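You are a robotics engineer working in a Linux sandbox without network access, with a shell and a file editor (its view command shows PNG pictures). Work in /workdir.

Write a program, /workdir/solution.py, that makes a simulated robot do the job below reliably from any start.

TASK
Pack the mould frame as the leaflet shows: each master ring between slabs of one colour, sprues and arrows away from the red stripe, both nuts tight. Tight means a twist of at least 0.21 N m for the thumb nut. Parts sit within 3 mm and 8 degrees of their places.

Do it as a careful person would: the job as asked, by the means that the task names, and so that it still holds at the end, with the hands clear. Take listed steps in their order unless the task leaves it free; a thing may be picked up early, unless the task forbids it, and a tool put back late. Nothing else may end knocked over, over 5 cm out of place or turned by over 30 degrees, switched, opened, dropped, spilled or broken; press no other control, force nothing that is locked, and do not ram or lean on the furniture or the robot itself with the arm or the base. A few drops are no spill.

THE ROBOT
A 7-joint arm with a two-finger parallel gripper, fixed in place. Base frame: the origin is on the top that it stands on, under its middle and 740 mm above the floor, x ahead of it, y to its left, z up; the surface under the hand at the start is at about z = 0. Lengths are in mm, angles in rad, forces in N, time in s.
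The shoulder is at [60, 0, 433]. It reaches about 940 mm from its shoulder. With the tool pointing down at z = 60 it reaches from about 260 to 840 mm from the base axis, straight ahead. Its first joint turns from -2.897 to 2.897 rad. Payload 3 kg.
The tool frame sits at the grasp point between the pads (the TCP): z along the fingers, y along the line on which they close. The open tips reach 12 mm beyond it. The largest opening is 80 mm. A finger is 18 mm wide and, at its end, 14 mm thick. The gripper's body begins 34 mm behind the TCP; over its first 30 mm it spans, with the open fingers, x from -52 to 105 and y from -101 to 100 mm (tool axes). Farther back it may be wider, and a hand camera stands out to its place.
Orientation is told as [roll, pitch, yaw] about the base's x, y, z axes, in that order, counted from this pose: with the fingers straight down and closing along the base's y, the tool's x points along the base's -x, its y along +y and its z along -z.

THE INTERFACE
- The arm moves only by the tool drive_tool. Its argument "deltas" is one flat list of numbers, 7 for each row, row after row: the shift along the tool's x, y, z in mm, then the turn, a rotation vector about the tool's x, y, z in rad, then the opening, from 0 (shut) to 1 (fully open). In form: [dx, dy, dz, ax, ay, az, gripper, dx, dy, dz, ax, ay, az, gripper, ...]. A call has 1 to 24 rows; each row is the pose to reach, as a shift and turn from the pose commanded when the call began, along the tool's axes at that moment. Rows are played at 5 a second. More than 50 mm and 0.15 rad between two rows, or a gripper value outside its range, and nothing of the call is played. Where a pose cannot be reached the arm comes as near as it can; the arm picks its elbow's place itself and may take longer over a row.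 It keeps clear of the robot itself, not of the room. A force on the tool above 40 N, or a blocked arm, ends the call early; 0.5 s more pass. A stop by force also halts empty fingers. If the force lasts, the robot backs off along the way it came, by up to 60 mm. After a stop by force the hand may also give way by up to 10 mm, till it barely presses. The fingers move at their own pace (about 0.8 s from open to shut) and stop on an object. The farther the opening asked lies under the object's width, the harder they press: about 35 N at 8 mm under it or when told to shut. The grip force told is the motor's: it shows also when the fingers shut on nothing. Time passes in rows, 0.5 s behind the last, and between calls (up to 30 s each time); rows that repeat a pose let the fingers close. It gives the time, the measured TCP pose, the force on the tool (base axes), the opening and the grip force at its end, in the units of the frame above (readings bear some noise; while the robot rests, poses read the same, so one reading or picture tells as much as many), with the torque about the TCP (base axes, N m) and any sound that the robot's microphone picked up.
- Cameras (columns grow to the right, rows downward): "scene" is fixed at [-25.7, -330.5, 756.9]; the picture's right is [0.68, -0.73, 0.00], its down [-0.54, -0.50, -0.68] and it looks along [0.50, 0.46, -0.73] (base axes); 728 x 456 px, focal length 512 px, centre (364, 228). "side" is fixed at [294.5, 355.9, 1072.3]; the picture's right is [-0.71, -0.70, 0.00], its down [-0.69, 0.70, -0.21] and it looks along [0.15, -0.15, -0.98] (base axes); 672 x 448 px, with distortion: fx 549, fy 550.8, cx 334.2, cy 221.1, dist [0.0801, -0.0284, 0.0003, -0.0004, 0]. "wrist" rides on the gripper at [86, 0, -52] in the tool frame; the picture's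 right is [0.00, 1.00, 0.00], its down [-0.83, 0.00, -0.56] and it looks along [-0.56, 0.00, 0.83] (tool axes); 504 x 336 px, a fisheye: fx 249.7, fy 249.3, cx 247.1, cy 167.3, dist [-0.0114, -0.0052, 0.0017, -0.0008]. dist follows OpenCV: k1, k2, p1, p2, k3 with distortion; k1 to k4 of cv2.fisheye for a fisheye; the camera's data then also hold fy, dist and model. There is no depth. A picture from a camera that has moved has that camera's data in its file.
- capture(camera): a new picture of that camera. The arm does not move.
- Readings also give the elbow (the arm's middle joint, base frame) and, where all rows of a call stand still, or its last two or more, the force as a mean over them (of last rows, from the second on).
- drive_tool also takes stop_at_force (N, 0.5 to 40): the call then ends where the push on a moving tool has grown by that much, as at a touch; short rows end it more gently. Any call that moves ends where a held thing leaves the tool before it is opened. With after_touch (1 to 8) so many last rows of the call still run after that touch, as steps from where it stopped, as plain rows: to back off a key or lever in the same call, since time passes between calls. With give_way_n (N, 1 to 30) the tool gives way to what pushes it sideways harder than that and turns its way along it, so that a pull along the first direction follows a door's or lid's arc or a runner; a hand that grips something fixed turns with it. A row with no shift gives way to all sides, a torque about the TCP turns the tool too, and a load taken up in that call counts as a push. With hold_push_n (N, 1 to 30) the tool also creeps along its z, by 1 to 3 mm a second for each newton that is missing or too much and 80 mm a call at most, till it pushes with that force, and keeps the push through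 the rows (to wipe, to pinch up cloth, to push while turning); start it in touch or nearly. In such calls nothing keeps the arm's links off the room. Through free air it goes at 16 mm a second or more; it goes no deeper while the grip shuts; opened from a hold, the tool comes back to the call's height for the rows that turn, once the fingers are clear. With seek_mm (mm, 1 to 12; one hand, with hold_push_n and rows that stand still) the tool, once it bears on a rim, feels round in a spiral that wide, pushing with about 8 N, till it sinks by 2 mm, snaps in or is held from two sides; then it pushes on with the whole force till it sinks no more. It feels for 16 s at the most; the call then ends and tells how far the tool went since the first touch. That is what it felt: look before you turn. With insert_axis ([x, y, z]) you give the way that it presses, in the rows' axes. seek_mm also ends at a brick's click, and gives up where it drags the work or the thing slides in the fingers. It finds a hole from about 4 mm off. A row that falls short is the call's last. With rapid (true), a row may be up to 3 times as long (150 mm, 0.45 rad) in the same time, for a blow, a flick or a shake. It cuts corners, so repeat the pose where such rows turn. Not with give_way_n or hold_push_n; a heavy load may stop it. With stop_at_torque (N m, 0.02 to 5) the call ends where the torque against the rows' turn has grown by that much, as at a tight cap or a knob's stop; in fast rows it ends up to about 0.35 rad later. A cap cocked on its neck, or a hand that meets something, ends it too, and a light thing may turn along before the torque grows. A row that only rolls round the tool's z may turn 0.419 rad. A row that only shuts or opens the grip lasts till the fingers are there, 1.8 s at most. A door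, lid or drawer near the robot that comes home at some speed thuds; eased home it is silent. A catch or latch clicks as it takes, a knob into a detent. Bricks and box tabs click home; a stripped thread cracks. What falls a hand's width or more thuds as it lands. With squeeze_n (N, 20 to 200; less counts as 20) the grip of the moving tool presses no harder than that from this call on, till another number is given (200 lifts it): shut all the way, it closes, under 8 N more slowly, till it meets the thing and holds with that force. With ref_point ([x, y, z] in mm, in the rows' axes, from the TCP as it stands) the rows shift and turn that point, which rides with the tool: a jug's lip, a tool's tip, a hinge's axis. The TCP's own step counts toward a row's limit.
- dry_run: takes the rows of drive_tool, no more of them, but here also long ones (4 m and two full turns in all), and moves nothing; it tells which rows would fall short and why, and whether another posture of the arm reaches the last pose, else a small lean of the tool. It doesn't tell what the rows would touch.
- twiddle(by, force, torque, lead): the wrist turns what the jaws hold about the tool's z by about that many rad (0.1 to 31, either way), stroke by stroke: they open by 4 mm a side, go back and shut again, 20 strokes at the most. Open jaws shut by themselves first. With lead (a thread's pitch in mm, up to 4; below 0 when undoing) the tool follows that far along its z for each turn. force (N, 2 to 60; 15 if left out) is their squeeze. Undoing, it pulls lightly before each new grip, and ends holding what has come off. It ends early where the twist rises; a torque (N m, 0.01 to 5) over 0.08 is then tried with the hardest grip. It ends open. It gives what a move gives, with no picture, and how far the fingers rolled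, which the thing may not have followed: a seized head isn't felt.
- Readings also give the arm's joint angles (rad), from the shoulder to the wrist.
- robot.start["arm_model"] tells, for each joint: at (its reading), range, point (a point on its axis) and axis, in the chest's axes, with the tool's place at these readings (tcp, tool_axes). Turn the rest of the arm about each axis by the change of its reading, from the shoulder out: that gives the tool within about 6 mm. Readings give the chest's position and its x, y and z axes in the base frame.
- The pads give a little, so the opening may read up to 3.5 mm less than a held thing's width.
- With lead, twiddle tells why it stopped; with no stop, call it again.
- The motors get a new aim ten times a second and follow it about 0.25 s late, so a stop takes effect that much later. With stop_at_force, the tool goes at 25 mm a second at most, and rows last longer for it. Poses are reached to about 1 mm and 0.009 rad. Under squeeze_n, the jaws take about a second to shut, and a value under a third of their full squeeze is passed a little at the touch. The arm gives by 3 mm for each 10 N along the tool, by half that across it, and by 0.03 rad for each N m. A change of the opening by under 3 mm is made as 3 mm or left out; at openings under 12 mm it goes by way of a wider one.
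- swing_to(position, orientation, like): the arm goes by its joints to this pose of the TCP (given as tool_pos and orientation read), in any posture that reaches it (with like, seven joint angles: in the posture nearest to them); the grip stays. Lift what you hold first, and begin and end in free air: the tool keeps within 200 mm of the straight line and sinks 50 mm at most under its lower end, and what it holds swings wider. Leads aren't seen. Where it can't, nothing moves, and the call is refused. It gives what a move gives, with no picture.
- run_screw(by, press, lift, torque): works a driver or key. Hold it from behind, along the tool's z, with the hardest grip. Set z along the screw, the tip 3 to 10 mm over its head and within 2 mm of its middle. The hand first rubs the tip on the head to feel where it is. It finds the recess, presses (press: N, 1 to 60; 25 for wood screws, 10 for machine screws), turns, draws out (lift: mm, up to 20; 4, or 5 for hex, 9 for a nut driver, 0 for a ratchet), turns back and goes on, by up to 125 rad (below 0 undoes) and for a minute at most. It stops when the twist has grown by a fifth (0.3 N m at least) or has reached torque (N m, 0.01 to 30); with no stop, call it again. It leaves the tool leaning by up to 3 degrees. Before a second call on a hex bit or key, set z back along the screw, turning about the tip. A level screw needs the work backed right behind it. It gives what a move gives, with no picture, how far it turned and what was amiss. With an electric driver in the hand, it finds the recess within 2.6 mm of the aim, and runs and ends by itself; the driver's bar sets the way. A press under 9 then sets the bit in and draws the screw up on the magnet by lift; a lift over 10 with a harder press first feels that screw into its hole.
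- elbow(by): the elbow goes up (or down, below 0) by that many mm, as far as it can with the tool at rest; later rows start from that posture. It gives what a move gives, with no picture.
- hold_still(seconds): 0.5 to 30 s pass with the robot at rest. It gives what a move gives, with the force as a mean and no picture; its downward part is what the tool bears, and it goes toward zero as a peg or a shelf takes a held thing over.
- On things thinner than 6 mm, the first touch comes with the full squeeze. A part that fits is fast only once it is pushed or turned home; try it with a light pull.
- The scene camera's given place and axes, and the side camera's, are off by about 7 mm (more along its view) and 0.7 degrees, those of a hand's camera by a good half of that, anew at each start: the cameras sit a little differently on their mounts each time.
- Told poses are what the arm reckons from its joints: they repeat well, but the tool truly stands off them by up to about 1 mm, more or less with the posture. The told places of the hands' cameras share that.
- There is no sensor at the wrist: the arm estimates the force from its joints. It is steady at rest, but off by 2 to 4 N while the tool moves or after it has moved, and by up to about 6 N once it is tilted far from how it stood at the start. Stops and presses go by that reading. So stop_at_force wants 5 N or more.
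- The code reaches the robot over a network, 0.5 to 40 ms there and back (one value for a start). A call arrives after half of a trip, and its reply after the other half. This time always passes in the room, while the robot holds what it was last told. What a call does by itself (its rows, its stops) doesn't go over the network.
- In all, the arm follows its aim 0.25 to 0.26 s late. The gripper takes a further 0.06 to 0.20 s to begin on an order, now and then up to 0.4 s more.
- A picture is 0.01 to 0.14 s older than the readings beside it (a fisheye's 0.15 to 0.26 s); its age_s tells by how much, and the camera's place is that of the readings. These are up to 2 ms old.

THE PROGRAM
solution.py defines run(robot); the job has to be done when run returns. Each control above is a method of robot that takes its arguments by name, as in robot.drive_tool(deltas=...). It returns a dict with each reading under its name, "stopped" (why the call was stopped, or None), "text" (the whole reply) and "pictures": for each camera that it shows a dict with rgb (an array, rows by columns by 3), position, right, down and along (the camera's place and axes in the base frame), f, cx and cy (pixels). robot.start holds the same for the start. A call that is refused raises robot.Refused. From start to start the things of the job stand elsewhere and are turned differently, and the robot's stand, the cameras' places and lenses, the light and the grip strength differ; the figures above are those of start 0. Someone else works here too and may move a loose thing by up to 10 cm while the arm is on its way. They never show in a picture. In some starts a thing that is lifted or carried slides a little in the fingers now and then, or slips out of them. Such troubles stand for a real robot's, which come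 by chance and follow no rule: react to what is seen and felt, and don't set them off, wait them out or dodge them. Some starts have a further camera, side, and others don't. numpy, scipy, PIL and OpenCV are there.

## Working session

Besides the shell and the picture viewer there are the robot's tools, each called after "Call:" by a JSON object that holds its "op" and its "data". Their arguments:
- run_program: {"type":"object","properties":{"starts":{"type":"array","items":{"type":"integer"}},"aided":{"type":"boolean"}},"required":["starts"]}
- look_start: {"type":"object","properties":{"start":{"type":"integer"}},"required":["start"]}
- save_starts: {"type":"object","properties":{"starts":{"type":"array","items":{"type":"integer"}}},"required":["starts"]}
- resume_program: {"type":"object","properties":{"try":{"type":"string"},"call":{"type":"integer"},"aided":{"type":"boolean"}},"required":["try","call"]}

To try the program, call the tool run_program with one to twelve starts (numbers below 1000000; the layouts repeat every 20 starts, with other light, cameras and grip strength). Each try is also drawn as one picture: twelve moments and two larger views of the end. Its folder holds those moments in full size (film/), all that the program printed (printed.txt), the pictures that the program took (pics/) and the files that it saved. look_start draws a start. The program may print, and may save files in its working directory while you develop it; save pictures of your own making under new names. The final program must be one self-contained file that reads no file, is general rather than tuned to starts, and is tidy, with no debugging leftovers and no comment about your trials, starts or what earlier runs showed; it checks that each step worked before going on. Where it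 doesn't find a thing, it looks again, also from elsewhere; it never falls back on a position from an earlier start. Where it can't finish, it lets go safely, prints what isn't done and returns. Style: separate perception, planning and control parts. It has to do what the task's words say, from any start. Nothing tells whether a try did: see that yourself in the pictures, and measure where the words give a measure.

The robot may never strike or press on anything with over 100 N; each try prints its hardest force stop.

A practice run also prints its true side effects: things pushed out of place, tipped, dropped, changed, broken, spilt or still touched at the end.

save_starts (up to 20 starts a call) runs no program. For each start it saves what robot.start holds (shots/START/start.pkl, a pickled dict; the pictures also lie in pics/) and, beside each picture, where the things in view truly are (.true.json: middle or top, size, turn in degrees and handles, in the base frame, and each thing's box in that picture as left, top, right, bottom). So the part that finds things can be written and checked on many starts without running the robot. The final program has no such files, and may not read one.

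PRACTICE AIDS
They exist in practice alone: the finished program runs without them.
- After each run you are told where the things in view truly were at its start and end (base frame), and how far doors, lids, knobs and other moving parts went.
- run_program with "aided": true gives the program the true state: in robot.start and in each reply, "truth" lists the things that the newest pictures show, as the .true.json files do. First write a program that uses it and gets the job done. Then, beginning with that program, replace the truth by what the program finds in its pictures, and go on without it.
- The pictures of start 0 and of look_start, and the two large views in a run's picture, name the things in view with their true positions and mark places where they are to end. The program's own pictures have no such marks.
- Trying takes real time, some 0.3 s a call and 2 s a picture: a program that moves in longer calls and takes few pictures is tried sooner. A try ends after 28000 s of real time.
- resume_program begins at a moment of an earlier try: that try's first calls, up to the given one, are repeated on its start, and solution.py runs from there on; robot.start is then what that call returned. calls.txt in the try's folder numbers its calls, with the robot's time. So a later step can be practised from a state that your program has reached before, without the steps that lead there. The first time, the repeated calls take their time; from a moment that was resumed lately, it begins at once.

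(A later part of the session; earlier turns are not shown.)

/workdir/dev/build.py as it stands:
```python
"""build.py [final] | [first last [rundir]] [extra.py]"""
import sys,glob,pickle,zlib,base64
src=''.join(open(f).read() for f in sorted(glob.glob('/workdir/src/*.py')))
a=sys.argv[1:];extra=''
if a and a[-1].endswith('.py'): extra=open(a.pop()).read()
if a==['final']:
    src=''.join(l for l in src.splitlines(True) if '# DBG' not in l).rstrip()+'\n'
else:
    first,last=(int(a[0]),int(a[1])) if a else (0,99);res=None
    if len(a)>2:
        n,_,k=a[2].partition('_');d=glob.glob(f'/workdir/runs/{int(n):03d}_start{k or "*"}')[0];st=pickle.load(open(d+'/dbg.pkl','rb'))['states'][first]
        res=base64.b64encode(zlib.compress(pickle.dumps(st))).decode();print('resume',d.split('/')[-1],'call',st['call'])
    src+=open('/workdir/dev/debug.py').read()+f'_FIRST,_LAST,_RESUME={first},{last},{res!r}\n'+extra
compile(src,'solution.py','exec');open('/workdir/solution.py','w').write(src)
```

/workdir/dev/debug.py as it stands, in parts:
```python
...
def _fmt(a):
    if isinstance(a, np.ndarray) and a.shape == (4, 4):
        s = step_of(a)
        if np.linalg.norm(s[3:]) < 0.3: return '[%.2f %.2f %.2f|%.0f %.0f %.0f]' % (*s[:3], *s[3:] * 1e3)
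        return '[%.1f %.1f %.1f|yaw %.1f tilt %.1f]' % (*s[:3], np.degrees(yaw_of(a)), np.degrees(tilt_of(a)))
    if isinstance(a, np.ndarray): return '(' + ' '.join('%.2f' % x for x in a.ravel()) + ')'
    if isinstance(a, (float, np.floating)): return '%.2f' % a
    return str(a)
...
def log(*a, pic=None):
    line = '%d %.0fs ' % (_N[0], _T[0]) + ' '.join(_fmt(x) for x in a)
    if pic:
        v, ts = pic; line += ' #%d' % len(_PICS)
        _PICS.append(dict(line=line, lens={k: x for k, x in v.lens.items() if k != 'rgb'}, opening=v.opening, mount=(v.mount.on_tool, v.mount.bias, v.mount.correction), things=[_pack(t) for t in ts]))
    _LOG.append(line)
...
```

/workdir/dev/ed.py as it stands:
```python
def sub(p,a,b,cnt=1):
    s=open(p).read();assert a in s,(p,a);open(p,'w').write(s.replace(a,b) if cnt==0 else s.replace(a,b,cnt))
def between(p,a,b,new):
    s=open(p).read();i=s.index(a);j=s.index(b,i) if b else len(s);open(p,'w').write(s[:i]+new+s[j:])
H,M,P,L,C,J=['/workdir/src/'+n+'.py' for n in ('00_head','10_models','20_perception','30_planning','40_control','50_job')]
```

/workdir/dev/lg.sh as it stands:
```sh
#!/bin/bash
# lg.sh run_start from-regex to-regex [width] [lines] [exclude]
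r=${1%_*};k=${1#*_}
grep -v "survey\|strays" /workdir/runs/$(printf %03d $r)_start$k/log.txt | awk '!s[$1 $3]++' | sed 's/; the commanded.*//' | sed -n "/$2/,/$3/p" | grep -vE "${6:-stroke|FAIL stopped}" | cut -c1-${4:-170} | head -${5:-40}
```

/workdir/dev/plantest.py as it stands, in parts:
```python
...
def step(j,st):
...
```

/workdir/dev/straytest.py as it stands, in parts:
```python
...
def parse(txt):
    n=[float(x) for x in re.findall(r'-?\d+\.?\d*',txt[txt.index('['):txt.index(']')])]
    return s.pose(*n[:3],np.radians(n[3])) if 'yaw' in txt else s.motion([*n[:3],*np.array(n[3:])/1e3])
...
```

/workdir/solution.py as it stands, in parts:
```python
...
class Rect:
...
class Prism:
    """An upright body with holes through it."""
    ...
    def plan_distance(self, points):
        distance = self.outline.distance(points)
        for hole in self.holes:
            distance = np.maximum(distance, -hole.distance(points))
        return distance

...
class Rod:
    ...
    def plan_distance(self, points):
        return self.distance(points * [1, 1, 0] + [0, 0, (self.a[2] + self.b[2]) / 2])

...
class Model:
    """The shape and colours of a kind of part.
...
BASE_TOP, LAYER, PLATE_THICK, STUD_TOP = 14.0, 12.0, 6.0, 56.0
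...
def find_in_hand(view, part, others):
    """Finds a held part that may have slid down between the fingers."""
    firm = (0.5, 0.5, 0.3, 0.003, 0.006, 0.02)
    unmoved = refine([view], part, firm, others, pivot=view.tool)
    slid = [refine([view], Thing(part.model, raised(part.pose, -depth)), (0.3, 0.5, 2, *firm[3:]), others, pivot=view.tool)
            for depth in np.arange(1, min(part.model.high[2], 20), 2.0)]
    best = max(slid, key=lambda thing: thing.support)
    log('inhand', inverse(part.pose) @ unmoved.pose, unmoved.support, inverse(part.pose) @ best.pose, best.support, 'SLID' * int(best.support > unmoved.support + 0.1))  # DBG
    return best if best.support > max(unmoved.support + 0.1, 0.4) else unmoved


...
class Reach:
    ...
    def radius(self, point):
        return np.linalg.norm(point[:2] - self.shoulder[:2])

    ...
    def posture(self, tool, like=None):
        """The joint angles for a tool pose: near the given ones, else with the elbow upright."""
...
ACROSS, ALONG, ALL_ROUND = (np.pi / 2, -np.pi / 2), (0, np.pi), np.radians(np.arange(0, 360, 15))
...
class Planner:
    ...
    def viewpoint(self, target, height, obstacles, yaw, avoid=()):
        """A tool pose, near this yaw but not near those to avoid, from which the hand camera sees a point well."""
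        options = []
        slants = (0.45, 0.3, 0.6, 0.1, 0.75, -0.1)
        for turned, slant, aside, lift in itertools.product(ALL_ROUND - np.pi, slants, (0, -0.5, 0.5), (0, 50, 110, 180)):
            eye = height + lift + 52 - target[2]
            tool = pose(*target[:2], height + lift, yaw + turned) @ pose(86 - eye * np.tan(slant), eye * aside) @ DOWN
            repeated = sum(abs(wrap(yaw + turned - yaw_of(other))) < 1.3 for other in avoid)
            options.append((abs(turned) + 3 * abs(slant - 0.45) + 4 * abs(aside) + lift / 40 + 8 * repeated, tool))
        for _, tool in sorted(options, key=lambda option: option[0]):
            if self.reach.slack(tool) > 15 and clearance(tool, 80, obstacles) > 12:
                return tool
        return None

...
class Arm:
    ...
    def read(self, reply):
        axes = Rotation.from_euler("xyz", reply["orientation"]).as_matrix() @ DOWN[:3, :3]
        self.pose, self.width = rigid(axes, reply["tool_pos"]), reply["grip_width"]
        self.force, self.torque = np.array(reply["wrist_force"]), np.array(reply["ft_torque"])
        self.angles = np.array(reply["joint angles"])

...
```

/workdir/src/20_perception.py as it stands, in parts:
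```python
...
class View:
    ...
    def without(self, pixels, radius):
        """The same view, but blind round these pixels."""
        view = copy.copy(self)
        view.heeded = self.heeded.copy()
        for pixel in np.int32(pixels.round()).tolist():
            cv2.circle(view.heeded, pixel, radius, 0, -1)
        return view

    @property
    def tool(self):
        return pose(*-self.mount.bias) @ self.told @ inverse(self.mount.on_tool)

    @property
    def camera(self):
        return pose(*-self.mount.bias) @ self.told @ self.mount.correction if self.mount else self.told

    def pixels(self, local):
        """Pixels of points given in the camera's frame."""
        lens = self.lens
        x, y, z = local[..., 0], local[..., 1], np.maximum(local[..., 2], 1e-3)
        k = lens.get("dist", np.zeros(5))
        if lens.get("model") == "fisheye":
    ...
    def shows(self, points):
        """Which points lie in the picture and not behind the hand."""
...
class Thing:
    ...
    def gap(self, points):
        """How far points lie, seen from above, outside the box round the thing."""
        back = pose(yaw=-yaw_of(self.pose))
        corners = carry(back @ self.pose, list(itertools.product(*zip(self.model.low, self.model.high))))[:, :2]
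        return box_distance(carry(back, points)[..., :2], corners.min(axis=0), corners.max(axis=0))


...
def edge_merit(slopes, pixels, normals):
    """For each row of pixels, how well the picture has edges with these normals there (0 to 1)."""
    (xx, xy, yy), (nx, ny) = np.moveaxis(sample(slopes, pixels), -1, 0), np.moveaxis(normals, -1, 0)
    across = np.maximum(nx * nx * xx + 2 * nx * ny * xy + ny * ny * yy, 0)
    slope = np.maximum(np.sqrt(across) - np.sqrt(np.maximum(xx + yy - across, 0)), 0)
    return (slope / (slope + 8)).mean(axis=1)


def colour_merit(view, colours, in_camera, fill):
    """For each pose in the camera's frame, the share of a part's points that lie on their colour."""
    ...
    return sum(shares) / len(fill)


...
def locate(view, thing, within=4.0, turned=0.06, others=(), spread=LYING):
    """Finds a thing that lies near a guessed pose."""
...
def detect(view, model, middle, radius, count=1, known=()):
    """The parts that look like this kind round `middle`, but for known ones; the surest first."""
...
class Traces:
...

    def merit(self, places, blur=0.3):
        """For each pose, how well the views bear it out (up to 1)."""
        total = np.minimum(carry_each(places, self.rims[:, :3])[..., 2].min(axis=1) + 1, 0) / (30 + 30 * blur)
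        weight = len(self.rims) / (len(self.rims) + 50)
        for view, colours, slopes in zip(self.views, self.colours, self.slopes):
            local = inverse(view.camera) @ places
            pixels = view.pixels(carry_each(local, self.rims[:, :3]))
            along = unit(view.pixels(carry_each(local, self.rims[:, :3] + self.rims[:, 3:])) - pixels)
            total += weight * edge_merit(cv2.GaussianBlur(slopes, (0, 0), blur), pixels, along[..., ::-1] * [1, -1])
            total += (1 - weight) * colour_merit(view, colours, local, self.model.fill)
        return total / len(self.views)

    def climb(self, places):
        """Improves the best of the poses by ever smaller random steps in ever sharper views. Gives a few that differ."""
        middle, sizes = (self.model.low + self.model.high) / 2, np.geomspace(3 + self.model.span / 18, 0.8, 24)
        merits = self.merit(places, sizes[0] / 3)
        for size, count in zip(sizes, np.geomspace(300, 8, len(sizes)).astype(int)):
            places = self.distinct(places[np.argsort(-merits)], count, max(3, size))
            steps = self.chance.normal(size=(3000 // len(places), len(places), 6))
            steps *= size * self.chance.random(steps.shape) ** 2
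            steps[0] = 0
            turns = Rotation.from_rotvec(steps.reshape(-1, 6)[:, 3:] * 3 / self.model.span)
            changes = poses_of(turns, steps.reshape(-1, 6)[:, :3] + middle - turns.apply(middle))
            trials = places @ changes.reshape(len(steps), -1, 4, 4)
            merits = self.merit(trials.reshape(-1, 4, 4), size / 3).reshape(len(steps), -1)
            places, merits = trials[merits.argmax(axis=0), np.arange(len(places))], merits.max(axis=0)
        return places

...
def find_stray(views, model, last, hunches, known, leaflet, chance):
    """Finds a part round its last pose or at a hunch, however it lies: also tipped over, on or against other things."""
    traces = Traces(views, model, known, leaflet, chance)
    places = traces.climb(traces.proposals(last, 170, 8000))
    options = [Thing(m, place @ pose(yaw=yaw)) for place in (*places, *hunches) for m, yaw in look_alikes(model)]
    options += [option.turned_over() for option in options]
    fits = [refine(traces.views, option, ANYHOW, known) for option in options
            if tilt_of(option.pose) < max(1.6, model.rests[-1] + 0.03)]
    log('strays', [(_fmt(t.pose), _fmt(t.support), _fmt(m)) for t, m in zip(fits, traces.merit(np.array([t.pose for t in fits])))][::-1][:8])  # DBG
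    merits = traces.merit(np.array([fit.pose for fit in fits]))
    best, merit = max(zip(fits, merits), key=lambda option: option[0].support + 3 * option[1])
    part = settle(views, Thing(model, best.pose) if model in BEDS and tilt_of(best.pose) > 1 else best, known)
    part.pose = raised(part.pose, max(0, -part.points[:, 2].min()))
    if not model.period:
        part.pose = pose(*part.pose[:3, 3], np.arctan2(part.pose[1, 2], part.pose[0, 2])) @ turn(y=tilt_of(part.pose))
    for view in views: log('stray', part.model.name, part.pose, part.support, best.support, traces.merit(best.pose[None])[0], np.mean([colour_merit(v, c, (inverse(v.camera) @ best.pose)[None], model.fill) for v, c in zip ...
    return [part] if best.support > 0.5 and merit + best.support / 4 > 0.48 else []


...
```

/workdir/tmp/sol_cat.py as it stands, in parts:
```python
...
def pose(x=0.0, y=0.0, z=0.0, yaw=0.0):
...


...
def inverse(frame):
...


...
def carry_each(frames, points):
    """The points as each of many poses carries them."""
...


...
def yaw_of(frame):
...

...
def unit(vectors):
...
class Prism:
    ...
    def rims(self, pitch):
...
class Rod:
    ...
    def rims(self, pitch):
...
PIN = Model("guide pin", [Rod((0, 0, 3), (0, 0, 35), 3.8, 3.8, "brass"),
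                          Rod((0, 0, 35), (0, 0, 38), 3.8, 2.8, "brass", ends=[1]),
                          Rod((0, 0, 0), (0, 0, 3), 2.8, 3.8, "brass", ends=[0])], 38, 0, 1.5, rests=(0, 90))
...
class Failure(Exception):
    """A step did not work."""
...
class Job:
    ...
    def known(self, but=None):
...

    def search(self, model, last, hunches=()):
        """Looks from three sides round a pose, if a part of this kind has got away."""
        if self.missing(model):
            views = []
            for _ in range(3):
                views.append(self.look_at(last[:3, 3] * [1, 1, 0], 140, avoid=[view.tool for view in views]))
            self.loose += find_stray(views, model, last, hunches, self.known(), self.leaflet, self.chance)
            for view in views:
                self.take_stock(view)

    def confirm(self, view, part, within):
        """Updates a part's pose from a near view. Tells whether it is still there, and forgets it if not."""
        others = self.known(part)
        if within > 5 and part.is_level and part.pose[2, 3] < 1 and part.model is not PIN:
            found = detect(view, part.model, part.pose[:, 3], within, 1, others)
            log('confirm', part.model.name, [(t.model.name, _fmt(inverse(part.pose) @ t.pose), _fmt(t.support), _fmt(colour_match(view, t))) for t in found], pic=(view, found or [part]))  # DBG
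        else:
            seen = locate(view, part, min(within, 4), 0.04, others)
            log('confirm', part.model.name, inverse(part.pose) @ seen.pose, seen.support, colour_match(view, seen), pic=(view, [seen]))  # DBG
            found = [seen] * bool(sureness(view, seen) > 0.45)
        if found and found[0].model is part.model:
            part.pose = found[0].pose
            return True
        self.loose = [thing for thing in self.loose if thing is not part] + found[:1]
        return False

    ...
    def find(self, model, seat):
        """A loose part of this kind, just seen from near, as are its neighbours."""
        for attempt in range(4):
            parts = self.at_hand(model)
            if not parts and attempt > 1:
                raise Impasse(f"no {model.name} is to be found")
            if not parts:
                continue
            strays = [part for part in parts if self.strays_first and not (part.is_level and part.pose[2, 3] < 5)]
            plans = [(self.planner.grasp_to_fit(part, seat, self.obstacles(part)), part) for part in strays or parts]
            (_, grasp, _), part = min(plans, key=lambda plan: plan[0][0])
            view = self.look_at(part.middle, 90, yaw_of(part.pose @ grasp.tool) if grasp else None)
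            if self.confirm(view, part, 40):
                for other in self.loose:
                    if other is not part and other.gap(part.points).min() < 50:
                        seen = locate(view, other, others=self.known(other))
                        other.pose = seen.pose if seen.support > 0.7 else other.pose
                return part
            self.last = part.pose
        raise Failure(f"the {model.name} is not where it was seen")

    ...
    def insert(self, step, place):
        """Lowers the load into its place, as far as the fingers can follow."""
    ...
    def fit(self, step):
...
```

```bash
cd /workdir && cat > tmp/e10.py <<'EOF'
import sys;sys.path.insert(0,'dev')
from ed import *
between(P,'    def merit(self, places, blur=0.3):','    def climb','''    def coloured(self, places):
        """For each pose, the share of the part that lies on its colours in the views."""
        return np.mean([colour_merit(view, colours, inverse(view.camera) @ places, self.model.fill)
                        for view, colours in zip(self.views, self.colours)], axis=0)

    def merit(self, places, blur=0.3):
        """For each pose, how well the views bear it out (up to 1)."""
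        sunk = np.minimum(carry_each(places, self.rims[:, :3])[..., 2].min(axis=1) + 1, 0) / (90 + 90 * blur)
        weight, edges = len(self.rims) / (len(self.rims) + 50), []
        for view, slopes in zip(self.views, self.slopes):
            local = inverse(view.camera) @ places
            pixels = view.pixels(carry_each(local, self.rims[:, :3]))
            along = unit(view.pixels(carry_each(local, self.rims[:, :3] + self.rims[:, 3:])) - pixels)
            edges.append(edge_merit(cv2.GaussianBlur(slopes, (0, 0), blur), pixels, along[..., ::-1] * [1, -1]))
        return sunk + weight * np.mean(edges, axis=0) + (1 - weight) * self.coloured(places)

    def rank(self, fit):
        """Whether a fitted part can be believed, and how good it is."""
        merit, colour = self.merit(fit.pose[None])[0], self.coloured(fit.pose[None])[0]
        return fit.support > 0.5 and fit.support / 2 + merit + colour > 1.13, fit.support + 3 * merit

''')
sub(P,'''    merits = traces.merit(np.array([fit.pose for fit in fits]))
    best, merit = max(zip(fits, merits), key=lambda option: option[0].support + 3 * option[1])
''','''    best = max(fits, key=traces.rank)
''')
sub(P,'''    return [part] if best.support > 0.5 and merit + best.support / 4 > 0.48 else []''','''    return [part] if traces.rank(best)[0] else []''')
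sub(J,'''    def search(self, model, last, hunches=()):''','''    def follow(self, view, point, but=None):
        """Updates the poses of the loose things round a point, also of those that someone has moved."""
        for thing in self.loose:
            if thing is not but and thing.gap(point) < 170 and view.shows(thing.points).mean() > 0.5:
                others = self.known(thing)
                found = [locate(view, thing, others=others)]
                if found[0].support < 0.5 and thing.lies_flat:
                    found = detect(view, thing.model, thing.pose[:, 3], 110, 1, others)
                    log('follow', thing.model.name, [(t.model.name, _fmt(inverse(thing.pose) @ t.pose), _fmt(t.support)) for t in found])  # DBG
                if found and found[0].model is thing.model and found[0].support > 0.7:
                    thing.pose = found[0].pose

    def search(self, model, last, hunches=()):''')
sub(J,'''avoid=[view.tool for view in views]))
''','''avoid=[view.tool for view in views]))
                self.follow(views[-1], last[:3, 3])
''')
between(J,'                for other in self.loose:\n','                return part\n','''                self.follow(view, part.middle, but=part)
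''')
sub(J,"if within > 5 and part.is_level and part.pose[2, 3] < 1 and part.model is not PIN:","if within > 5 and part.lies_flat:")
sub(P,'''    @property
    def has_heading(self):''','''    @property
    def lies_flat(self):
        return self.is_level and self.pose[2, 3] < 1 and self.model is not PIN

    @property
    def has_heading(self):''')
EOF
python3 tmp/e10.py; cat > tmp/after2.py <<'EOF'
def _before(job):
    job.arm.aim=job.arm.pose;job.arm.opening=job.arm.width;_N[0]=0
    bring=job.bring
    def once(step):
        job.bring=bring
        job.loose.remove([t for t in job.loose if t.model is step.model][0]);job.last=pose(*job.arm.pose[:2,3],30,yaw_of(job.mould.pose))
        raise Failure('dropped')
    job.bring=once
EOF
python3 dev/build.py 8 13 34_50 tmp/after2.py
```

```text
resume 034_start50 call 451
```

Call:
{"op": "resume_program", "data": {"try": "034_start50", "call": 465, "aided": true}}

```text
start 50: the program ran to its end; ended at 1164 s after 280 calls; force stops 0; side effects: none; picture: runs/038_start50/film.png
truly, at the start (base frame, mm): guide pin middle [832.0, 217.0, 23.0], turned 19.0 degrees; guide pin middle [775.0, 197.0, 23.0], turned 19.0 degrees; window frame middle [273.0, 19.0, 6.0], turned -104.0 degrees; window frame middle [365.0, -132.0, 6.0], turned -130.0 degrees; pink rubber bed middle [542.0, 361.0, 6.0], turned -132.0 degrees; pink rubber cover middle [727.0, 298.0, 6.0], turned -129.0 degrees; master ring middle [500.0, 261.0, 5.0], turned 119.0 degrees; orange rubber bed middle [656.0, 349.0, 6.0], turned -155.0 degrees; orange rubber cover middle [837.0, 307.0, 6.0], turned -134.0 degrees; master ring middle [459.0, 176.0, 5.0], turned 138.0 degrees; blue rubber bed middle [772.0, 429.0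, 6.0], turned -144.0 degrees; blue rubber cover middle [661.0, 240.0, 6.0], turned -129.0 degrees; master ring middle [382.0, 141.0, 5.0], turned 157.0 degrees; press plate middle [620.0, 25.0, 14.0], turned -137.0 degrees; thumb nut middle [517.0, -115.0, 8.0], turned 39.0 degrees; thumb nut middle [460.0, -185.0, 8.0], turned 82.0 degrees
truly, at the end (base frame, mm): guide pin middle [486.0, 29.0, 24.0], turned -42.0 degrees; guide pin middle [580.0, 206.0, 24.0], turned 30.0 degrees; window frame middle [533.0, 118.0, 32.0], turned -135.0 degrees; window frame middle [532.0, 117.0, 20.0], turned -135.0 degrees; pink rubber bed middle [574.0, 159.0, 20.0], turned -135.0 degrees; pink rubber cover middle [574.0, 159.0, 32.0], turned -135.0 degrees; master ring middle [536.0, 115.0, 26.0], turned -135.0 degrees; orange rubber bed middle [533.0, 118.0, 20.0], turned -135.0 degrees; orange rubber cover middle [533.0, 118.0, 32.0], turned -135.0 degrees; master ring middle [577.0, 155.0, 26.0], turned -136.0 degrees; blue rubber bed middle [492.0, 77.0, 20.0], turned -135.0 degrees; blue rubber cover middle [492.0, 77.0, 32.0], turned -135.0 degrees; press plate middle [534.0, 118.0, 52.0], turned -135.0 degrees; thumb nut middle [517.0, -115.0, 8.0], turned 39.0 degrees; thumb nut middle [460.0, -185.0, 8.0], turned 82.0 degrees; frame base plate middle [533.0, 117.0, 29.0], turned -135.0 degrees
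master ring: dropped
window frame: stopped in row 7: the held thing left the tool; the commanded pose is now the measured one
window frame: the fingers are empty
```

```bash
cd /workdir && dev/lg.sh 38_50 "== step 8 " "ZZZ" 150 60 "inhand|align|shut|sunk|grasp|confirm"; grep -c follow runs/038_start50/log.txt; grep follow runs/038_start50/log.txt | grep -v "\[\]" | cut -c1-150
```

```text
0 0s == step 8 master ring real 0
0 0s FAIL dropped
1 0s recover 7.50 [486.8 81.9 52.0|yaw 117.7 tilt 179.7] #0
6 776s follow press plate [('press plate', '[66.07 11.19 0.00|0 0 -0]', '0.71')]
12 784s stray master ring [486.5 82.6 21.7|yaw -130.1 tilt 0.0] 0.67 0.77 0.30 0.52 #1
13 801s == step 9 window frame real 37
16 804s fetch [0.0 0.0 15.9|yaw -90.0 tilt 165.0] [272.8 19.0 0.0|yaw 75.7 tilt 0.0] [344.8 55.0 0.0|yaw 75.7 tilt 0.0] tools [272.8 19.0 15.9|yaw -14
46 841s !! drive_tool stopped in row 7: the held thing left the tool
46 841s FAIL stopped in row 7: the held thing left the tool
47 841s recover 7.00 [404.5 75.5 82.0|yaw -24.1 tilt 179.9] #13
48 842s FAIL the fingers are empty
49 842s recover 0.00 [404.5 74.9 92.4|yaw -24.0 tilt 179.9] #14
60 855s stray window frame [370.7 65.2 7.9|yaw -108.7 tilt 10.4] 0.96 0.96 0.71 0.85 #15
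63 873s fetch [0.0 0.0 15.4|yaw 90.0 tilt 170.0] [371.0 65.1 7.9|yaw -108.6 tilt 10.4] [352.0 83.5 0.0|yaw -108.6 tilt 0.0] tools [368.4 66.0 23.0|yaw
91 909s stray window frame [352.2 83.5 0.0|yaw -108.4 tilt 0.0] 0.87 0.96 0.71 0.85 #24
115 950s caught 8.00 2.52 [0.02 0.23 -2.52|-5 -2 0] (-2.00 -0.90 3.70) (0.54 -0.60 0.28)
126 962s placed [-0.11 0.48 -0.07|4 4 -5] 0.86 0.71 #34
126 962s == step 10 pink cover real 234
154 999s pressed -0.04 (-2.40 -2.30 6.60)
159 1003s placed [-0.23 0.03 -1.10|0 -10 2] 0.97 0.91 #39
159 1003s == step 11 orange cover real 291
162 1007s fetch [0.0 0.0 16.9|yaw -14.3 tilt 150.0] [837.1 306.3 0.0|yaw -133.7 tilt 0.0] [747.1 270.3 0.0|yaw -133.7 tilt 0.0] tools [837.1 306.3 16.
207 1073s pressed -0.04 (-2.30 -1.90 7.20)
212 1078s placed [-0.21 -0.71 0.57|6 -1 0] 0.55 0.87 #47
212 1078s == step 12 blue cover real 373
240 1117s pressed 0.16 (-1.50 -1.70 7.00)
245 1121s placed [-0.23 0.52 0.12|3 2 2] 0.78 0.91 #52
245 1121s == step 13 press plate real 427
273 1155s caught 0.00 1.40 [0.10 -0.21 -1.40|9 -1 2] (-3.30 -1.80 3.30) (-0.05 0.01 -0.07)
280 1164s placed [0.01 0.64 -0.26|1 3 -5] 0.81 0.94 #57
280 1164s DONE
280 1164s real 503.81 cpu 62.42
1
6 776s follow press plate [('press plate', '[66.07 11.19 0.00|0 0 -0]', '0.71')]
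```

```bash
cd /workdir && python3 dev/build.py final && wc solution.py && awk 'length>120{print FILENAME": "FNR": "length}' solution.py | wc -l && awk 'length>124{print FNR": "length": "$0}' solution.py; grep -n "log(" solution.py | grep -v np.log; python3 -m pyflakes solution.py 2>&1 | head; python3 - <<'EOF'
import ast,re,collections
src=open('/workdir/solution.py').read();t=ast.parse(src)
names=collections.Counter(re.findall(r'[A-Za-z_]\w*',src))
for n in ast.walk(t):
    if isinstance(n,(ast.FunctionDef,ast.ClassDef)) and names[n.name]<2: print('unused def',n.name)
    if isinstance(n,ast.FunctionDef):
        st={x.id for x in ast.walk(n) if isinstance(x,ast.Name) and isinstance(x.ctx,ast.Store)}|{a.arg for a in n.args.args}
        ld={x.id for x in ast.walk(n) if isinstance(x,ast.Name) and isinstance(x.ctx,ast.Load)}
        if st-ld-{'_','self'}: print(n.name,st-ld-{'_','self'})
for n in t.body:
    if isinstance(n,ast.Assign):
        for x in ast.walk(n.targets[0]):
            if isinstance(x,ast.Name) and names[x.id]<2: print('unused const',x.id)
EOF
grep -n -B3 "^# ====.*$" solution.py | grep -v "^--" | awk 'NR<40' | cut -c1-80
```

```text
 1955 11639 96864 solution.py
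10
816: 130:         near = np.c_[last[:2, 3] + chance.normal(0, 70, (count, 2)) * chance.random((count, 1)), 56 * chance.random(count) ** 1.5]
1432: 127:             reply = self.robot.swing_to(position=goal[:3, 3].tolist(), orientation=orientation.tolist(), like=posture.tolist())
python3.13: No module named pyflakes
unused def run
__init__ {'share'}
11-from scipy.spatial.transform import Rotation
12-
13-
14:# ===========================================================================
15-# Geometry
16:# ===========================================================================
103-    return np.linalg.norm(np.maximum(out, 0), axis=-1) + np.minimum(out.max(
104-
105-
106:# ==========================================================================
107-# Shapes of the parts and of the hand
108:# ==========================================================================
355-STAND = np.vstack([Rect(356, 362, -21, 44).rim(z, 8)[:, :3] for z in (78, 10
356-
357-
358:# ==========================================================================
359-# Perception
360:# ==========================================================================
927-    return float(np.median(np.abs(errors(steps))))
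928-
929-
930:# ==========================================================================
931-# Planning
932:# ==========================================================================
1357-        return [reach.outward(tool, 1.3 * (FOLDED - 5 - reach.span(tool))) 
1358-
1359-
1360:# =========================================================================
1361-# Control
1362:# =========================================================================
1516-        return tight
1517-
1518-
1519:# =========================================================================
1520-# The job
1521:# =========================================================================
```

```bash
cd /workdir && awk 'length>120{print FNR": "$0}' solution.py
```

```text
311:     return Model(slab.name, [Prism(Rect(*size * scale), body.foot, body.top, body.colour)], LAYER, slab.period, 3, marks)
690:         merit[(thing.plan_distance(ground) < 3) | (np.linalg.norm(ground[..., :2] - thing.pose[:2, 3], axis=-1) < 20)] = -1
776:     slid = [refine([view], Thing(part.model, raised(part.pose, -depth)), (0.3, 0.5, 2, *firm[3:]), others, pivot=view.tool)
812:         askew = Rotation.from_rotvec(chance.normal(size=(count, 3)) * chance.random((count, 1)) * (0.2 + 10 / model.span))
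816:         near = np.c_[last[:2, 3] + chance.normal(0, 70, (count, 2)) * chance.random((count, 1)), 56 * chance.random(count) ** 1.5]
841:         """Improves the best of the poses by ever smaller random steps in ever sharper views. Gives a few that differ."""
986:         out, down = self.radius(head) - self.crank * np.cos(lean), self.shoulder[2] - head[2] + self.crank * np.sin(lean)
987:         cosine = (out ** 2 + down ** 2 + self.forearm ** 2 - self.upper_arm ** 2) / (2 * self.forearm * np.hypot(out, down))
1307:         for turned, slant, aside, lift in itertools.product(ALL_ROUND - np.pi, slants, (0, -0.5, 0.5), (0, 50, 110, 180)):
1432:             reply = self.robot.swing_to(position=goal[:3, 3].tolist(), orientation=orientation.tolist(), like=posture.tolist())
```

```bash
cd /workdir && cat > tmp/e11.py <<'EOF'
import sys;sys.path.insert(0,'dev')
from ed import *
sub(M,'''    return Model(slab.name, [Prism(Rect(*size * scale), body.foot, body.top, body.colour)], LAYER, slab.period, 3, marks)''',
'''    pressed = Prism(Rect(*size * scale), body.foot, body.top, body.colour)
    return Model(slab.name, [pressed], LAYER, slab.period, 3, marks)''')
sub(P,'''        merit[(thing.plan_distance(ground) < 3) | (np.linalg.norm(ground[..., :2] - thing.pose[:2, 3], axis=-1) < 20)] = -1''',
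'''        merit[thing.plan_distance(ground) < 3] = -1
        merit[np.linalg.norm(ground[..., :2] - thing.pose[:2, 3], axis=-1) < 20] = -1''')
sub(P,'''    firm = (0.5, 0.5, 0.3, 0.003, 0.006, 0.02)
''','''    firm, sliding = (0.5, 0.5, 0.3, 0.003, 0.006, 0.02), (0.3, 0.5, 2, 0.003, 0.006, 0.02)
''')
sub(P,"(0.3, 0.5, 2, *firm[3:])","sliding")
sub(P,'''        askew = Rotation.from_rotvec(chance.normal(size=(count, 3)) * chance.random((count, 1)) * (0.2 + 10 / model.span))''',
'''        wobble = 0.2 + 10 / model.span
        askew = Rotation.from_rotvec(chance.normal(size=(count, 3)) * chance.random((count, 1)) * wobble)''')
sub(P,'''        near = np.c_[last[:2, 3] + chance.normal(0, 70, (count, 2)) * chance.random((count, 1)), 56 * chance.random(count) ** 1.5]''',
'''        shifts = chance.normal(0, 70, (count, 2)) * chance.random((count, 1))
        near = np.c_[last[:2, 3] + shifts, STUD_TOP * chance.random(count) ** 1.5]''')
sub(P,"Improves the best of the poses by ever","Improves the best poses by ever")
sub(L,'''        out, down = self.radius(head) - self.crank * np.cos(lean), self.shoulder[2] - head[2] + self.crank * np.sin(lean)
        cosine = (out ** 2 + down ** 2 + self.forearm ** 2 - self.upper_arm ** 2) / (2 * self.forearm * np.hypot(out, down))''',
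'''        out = self.radius(head) - self.crank * np.cos(lean)
        down = self.shoulder[2] - head[2] + self.crank * np.sin(lean)
        span = np.hypot(out, down)
        cosine = (span ** 2 + self.forearm ** 2 - self.upper_arm ** 2) / (2 * self.forearm * span)''')
sub(L,'''        slants = (0.45, 0.3, 0.6, 0.1, 0.75, -0.1)
        for turned, slant, aside, lift in itertools.product(ALL_ROUND - np.pi, slants, (0, -0.5, 0.5), (0, 50, 110, 180)):''',
'''        slants, lifts = (0.45, 0.3, 0.6, 0.1, 0.75, -0.1), (0, 50, 110, 180)
        for turned, slant, aside, lift in itertools.product(ALL_ROUND - np.pi, slants, (0, -0.5, 0.5), lifts):''')
sub(C,'''            reply = self.robot.swing_to(position=goal[:3, 3].tolist(), orientation=orientation.tolist(), like=posture.tolist())''',
'''            reply = self.robot.swing_to(position=goal[:3, 3].tolist(), orientation=orientation.tolist(),
                                        like=posture.tolist())''')
EOF
python3 tmp/e11.py && python3 dev/build.py final && awk 'length>120' solution.py | wc -l && python3 -c "import solution" && cp solution.py tmp/final_1.py
```

```text
0
```

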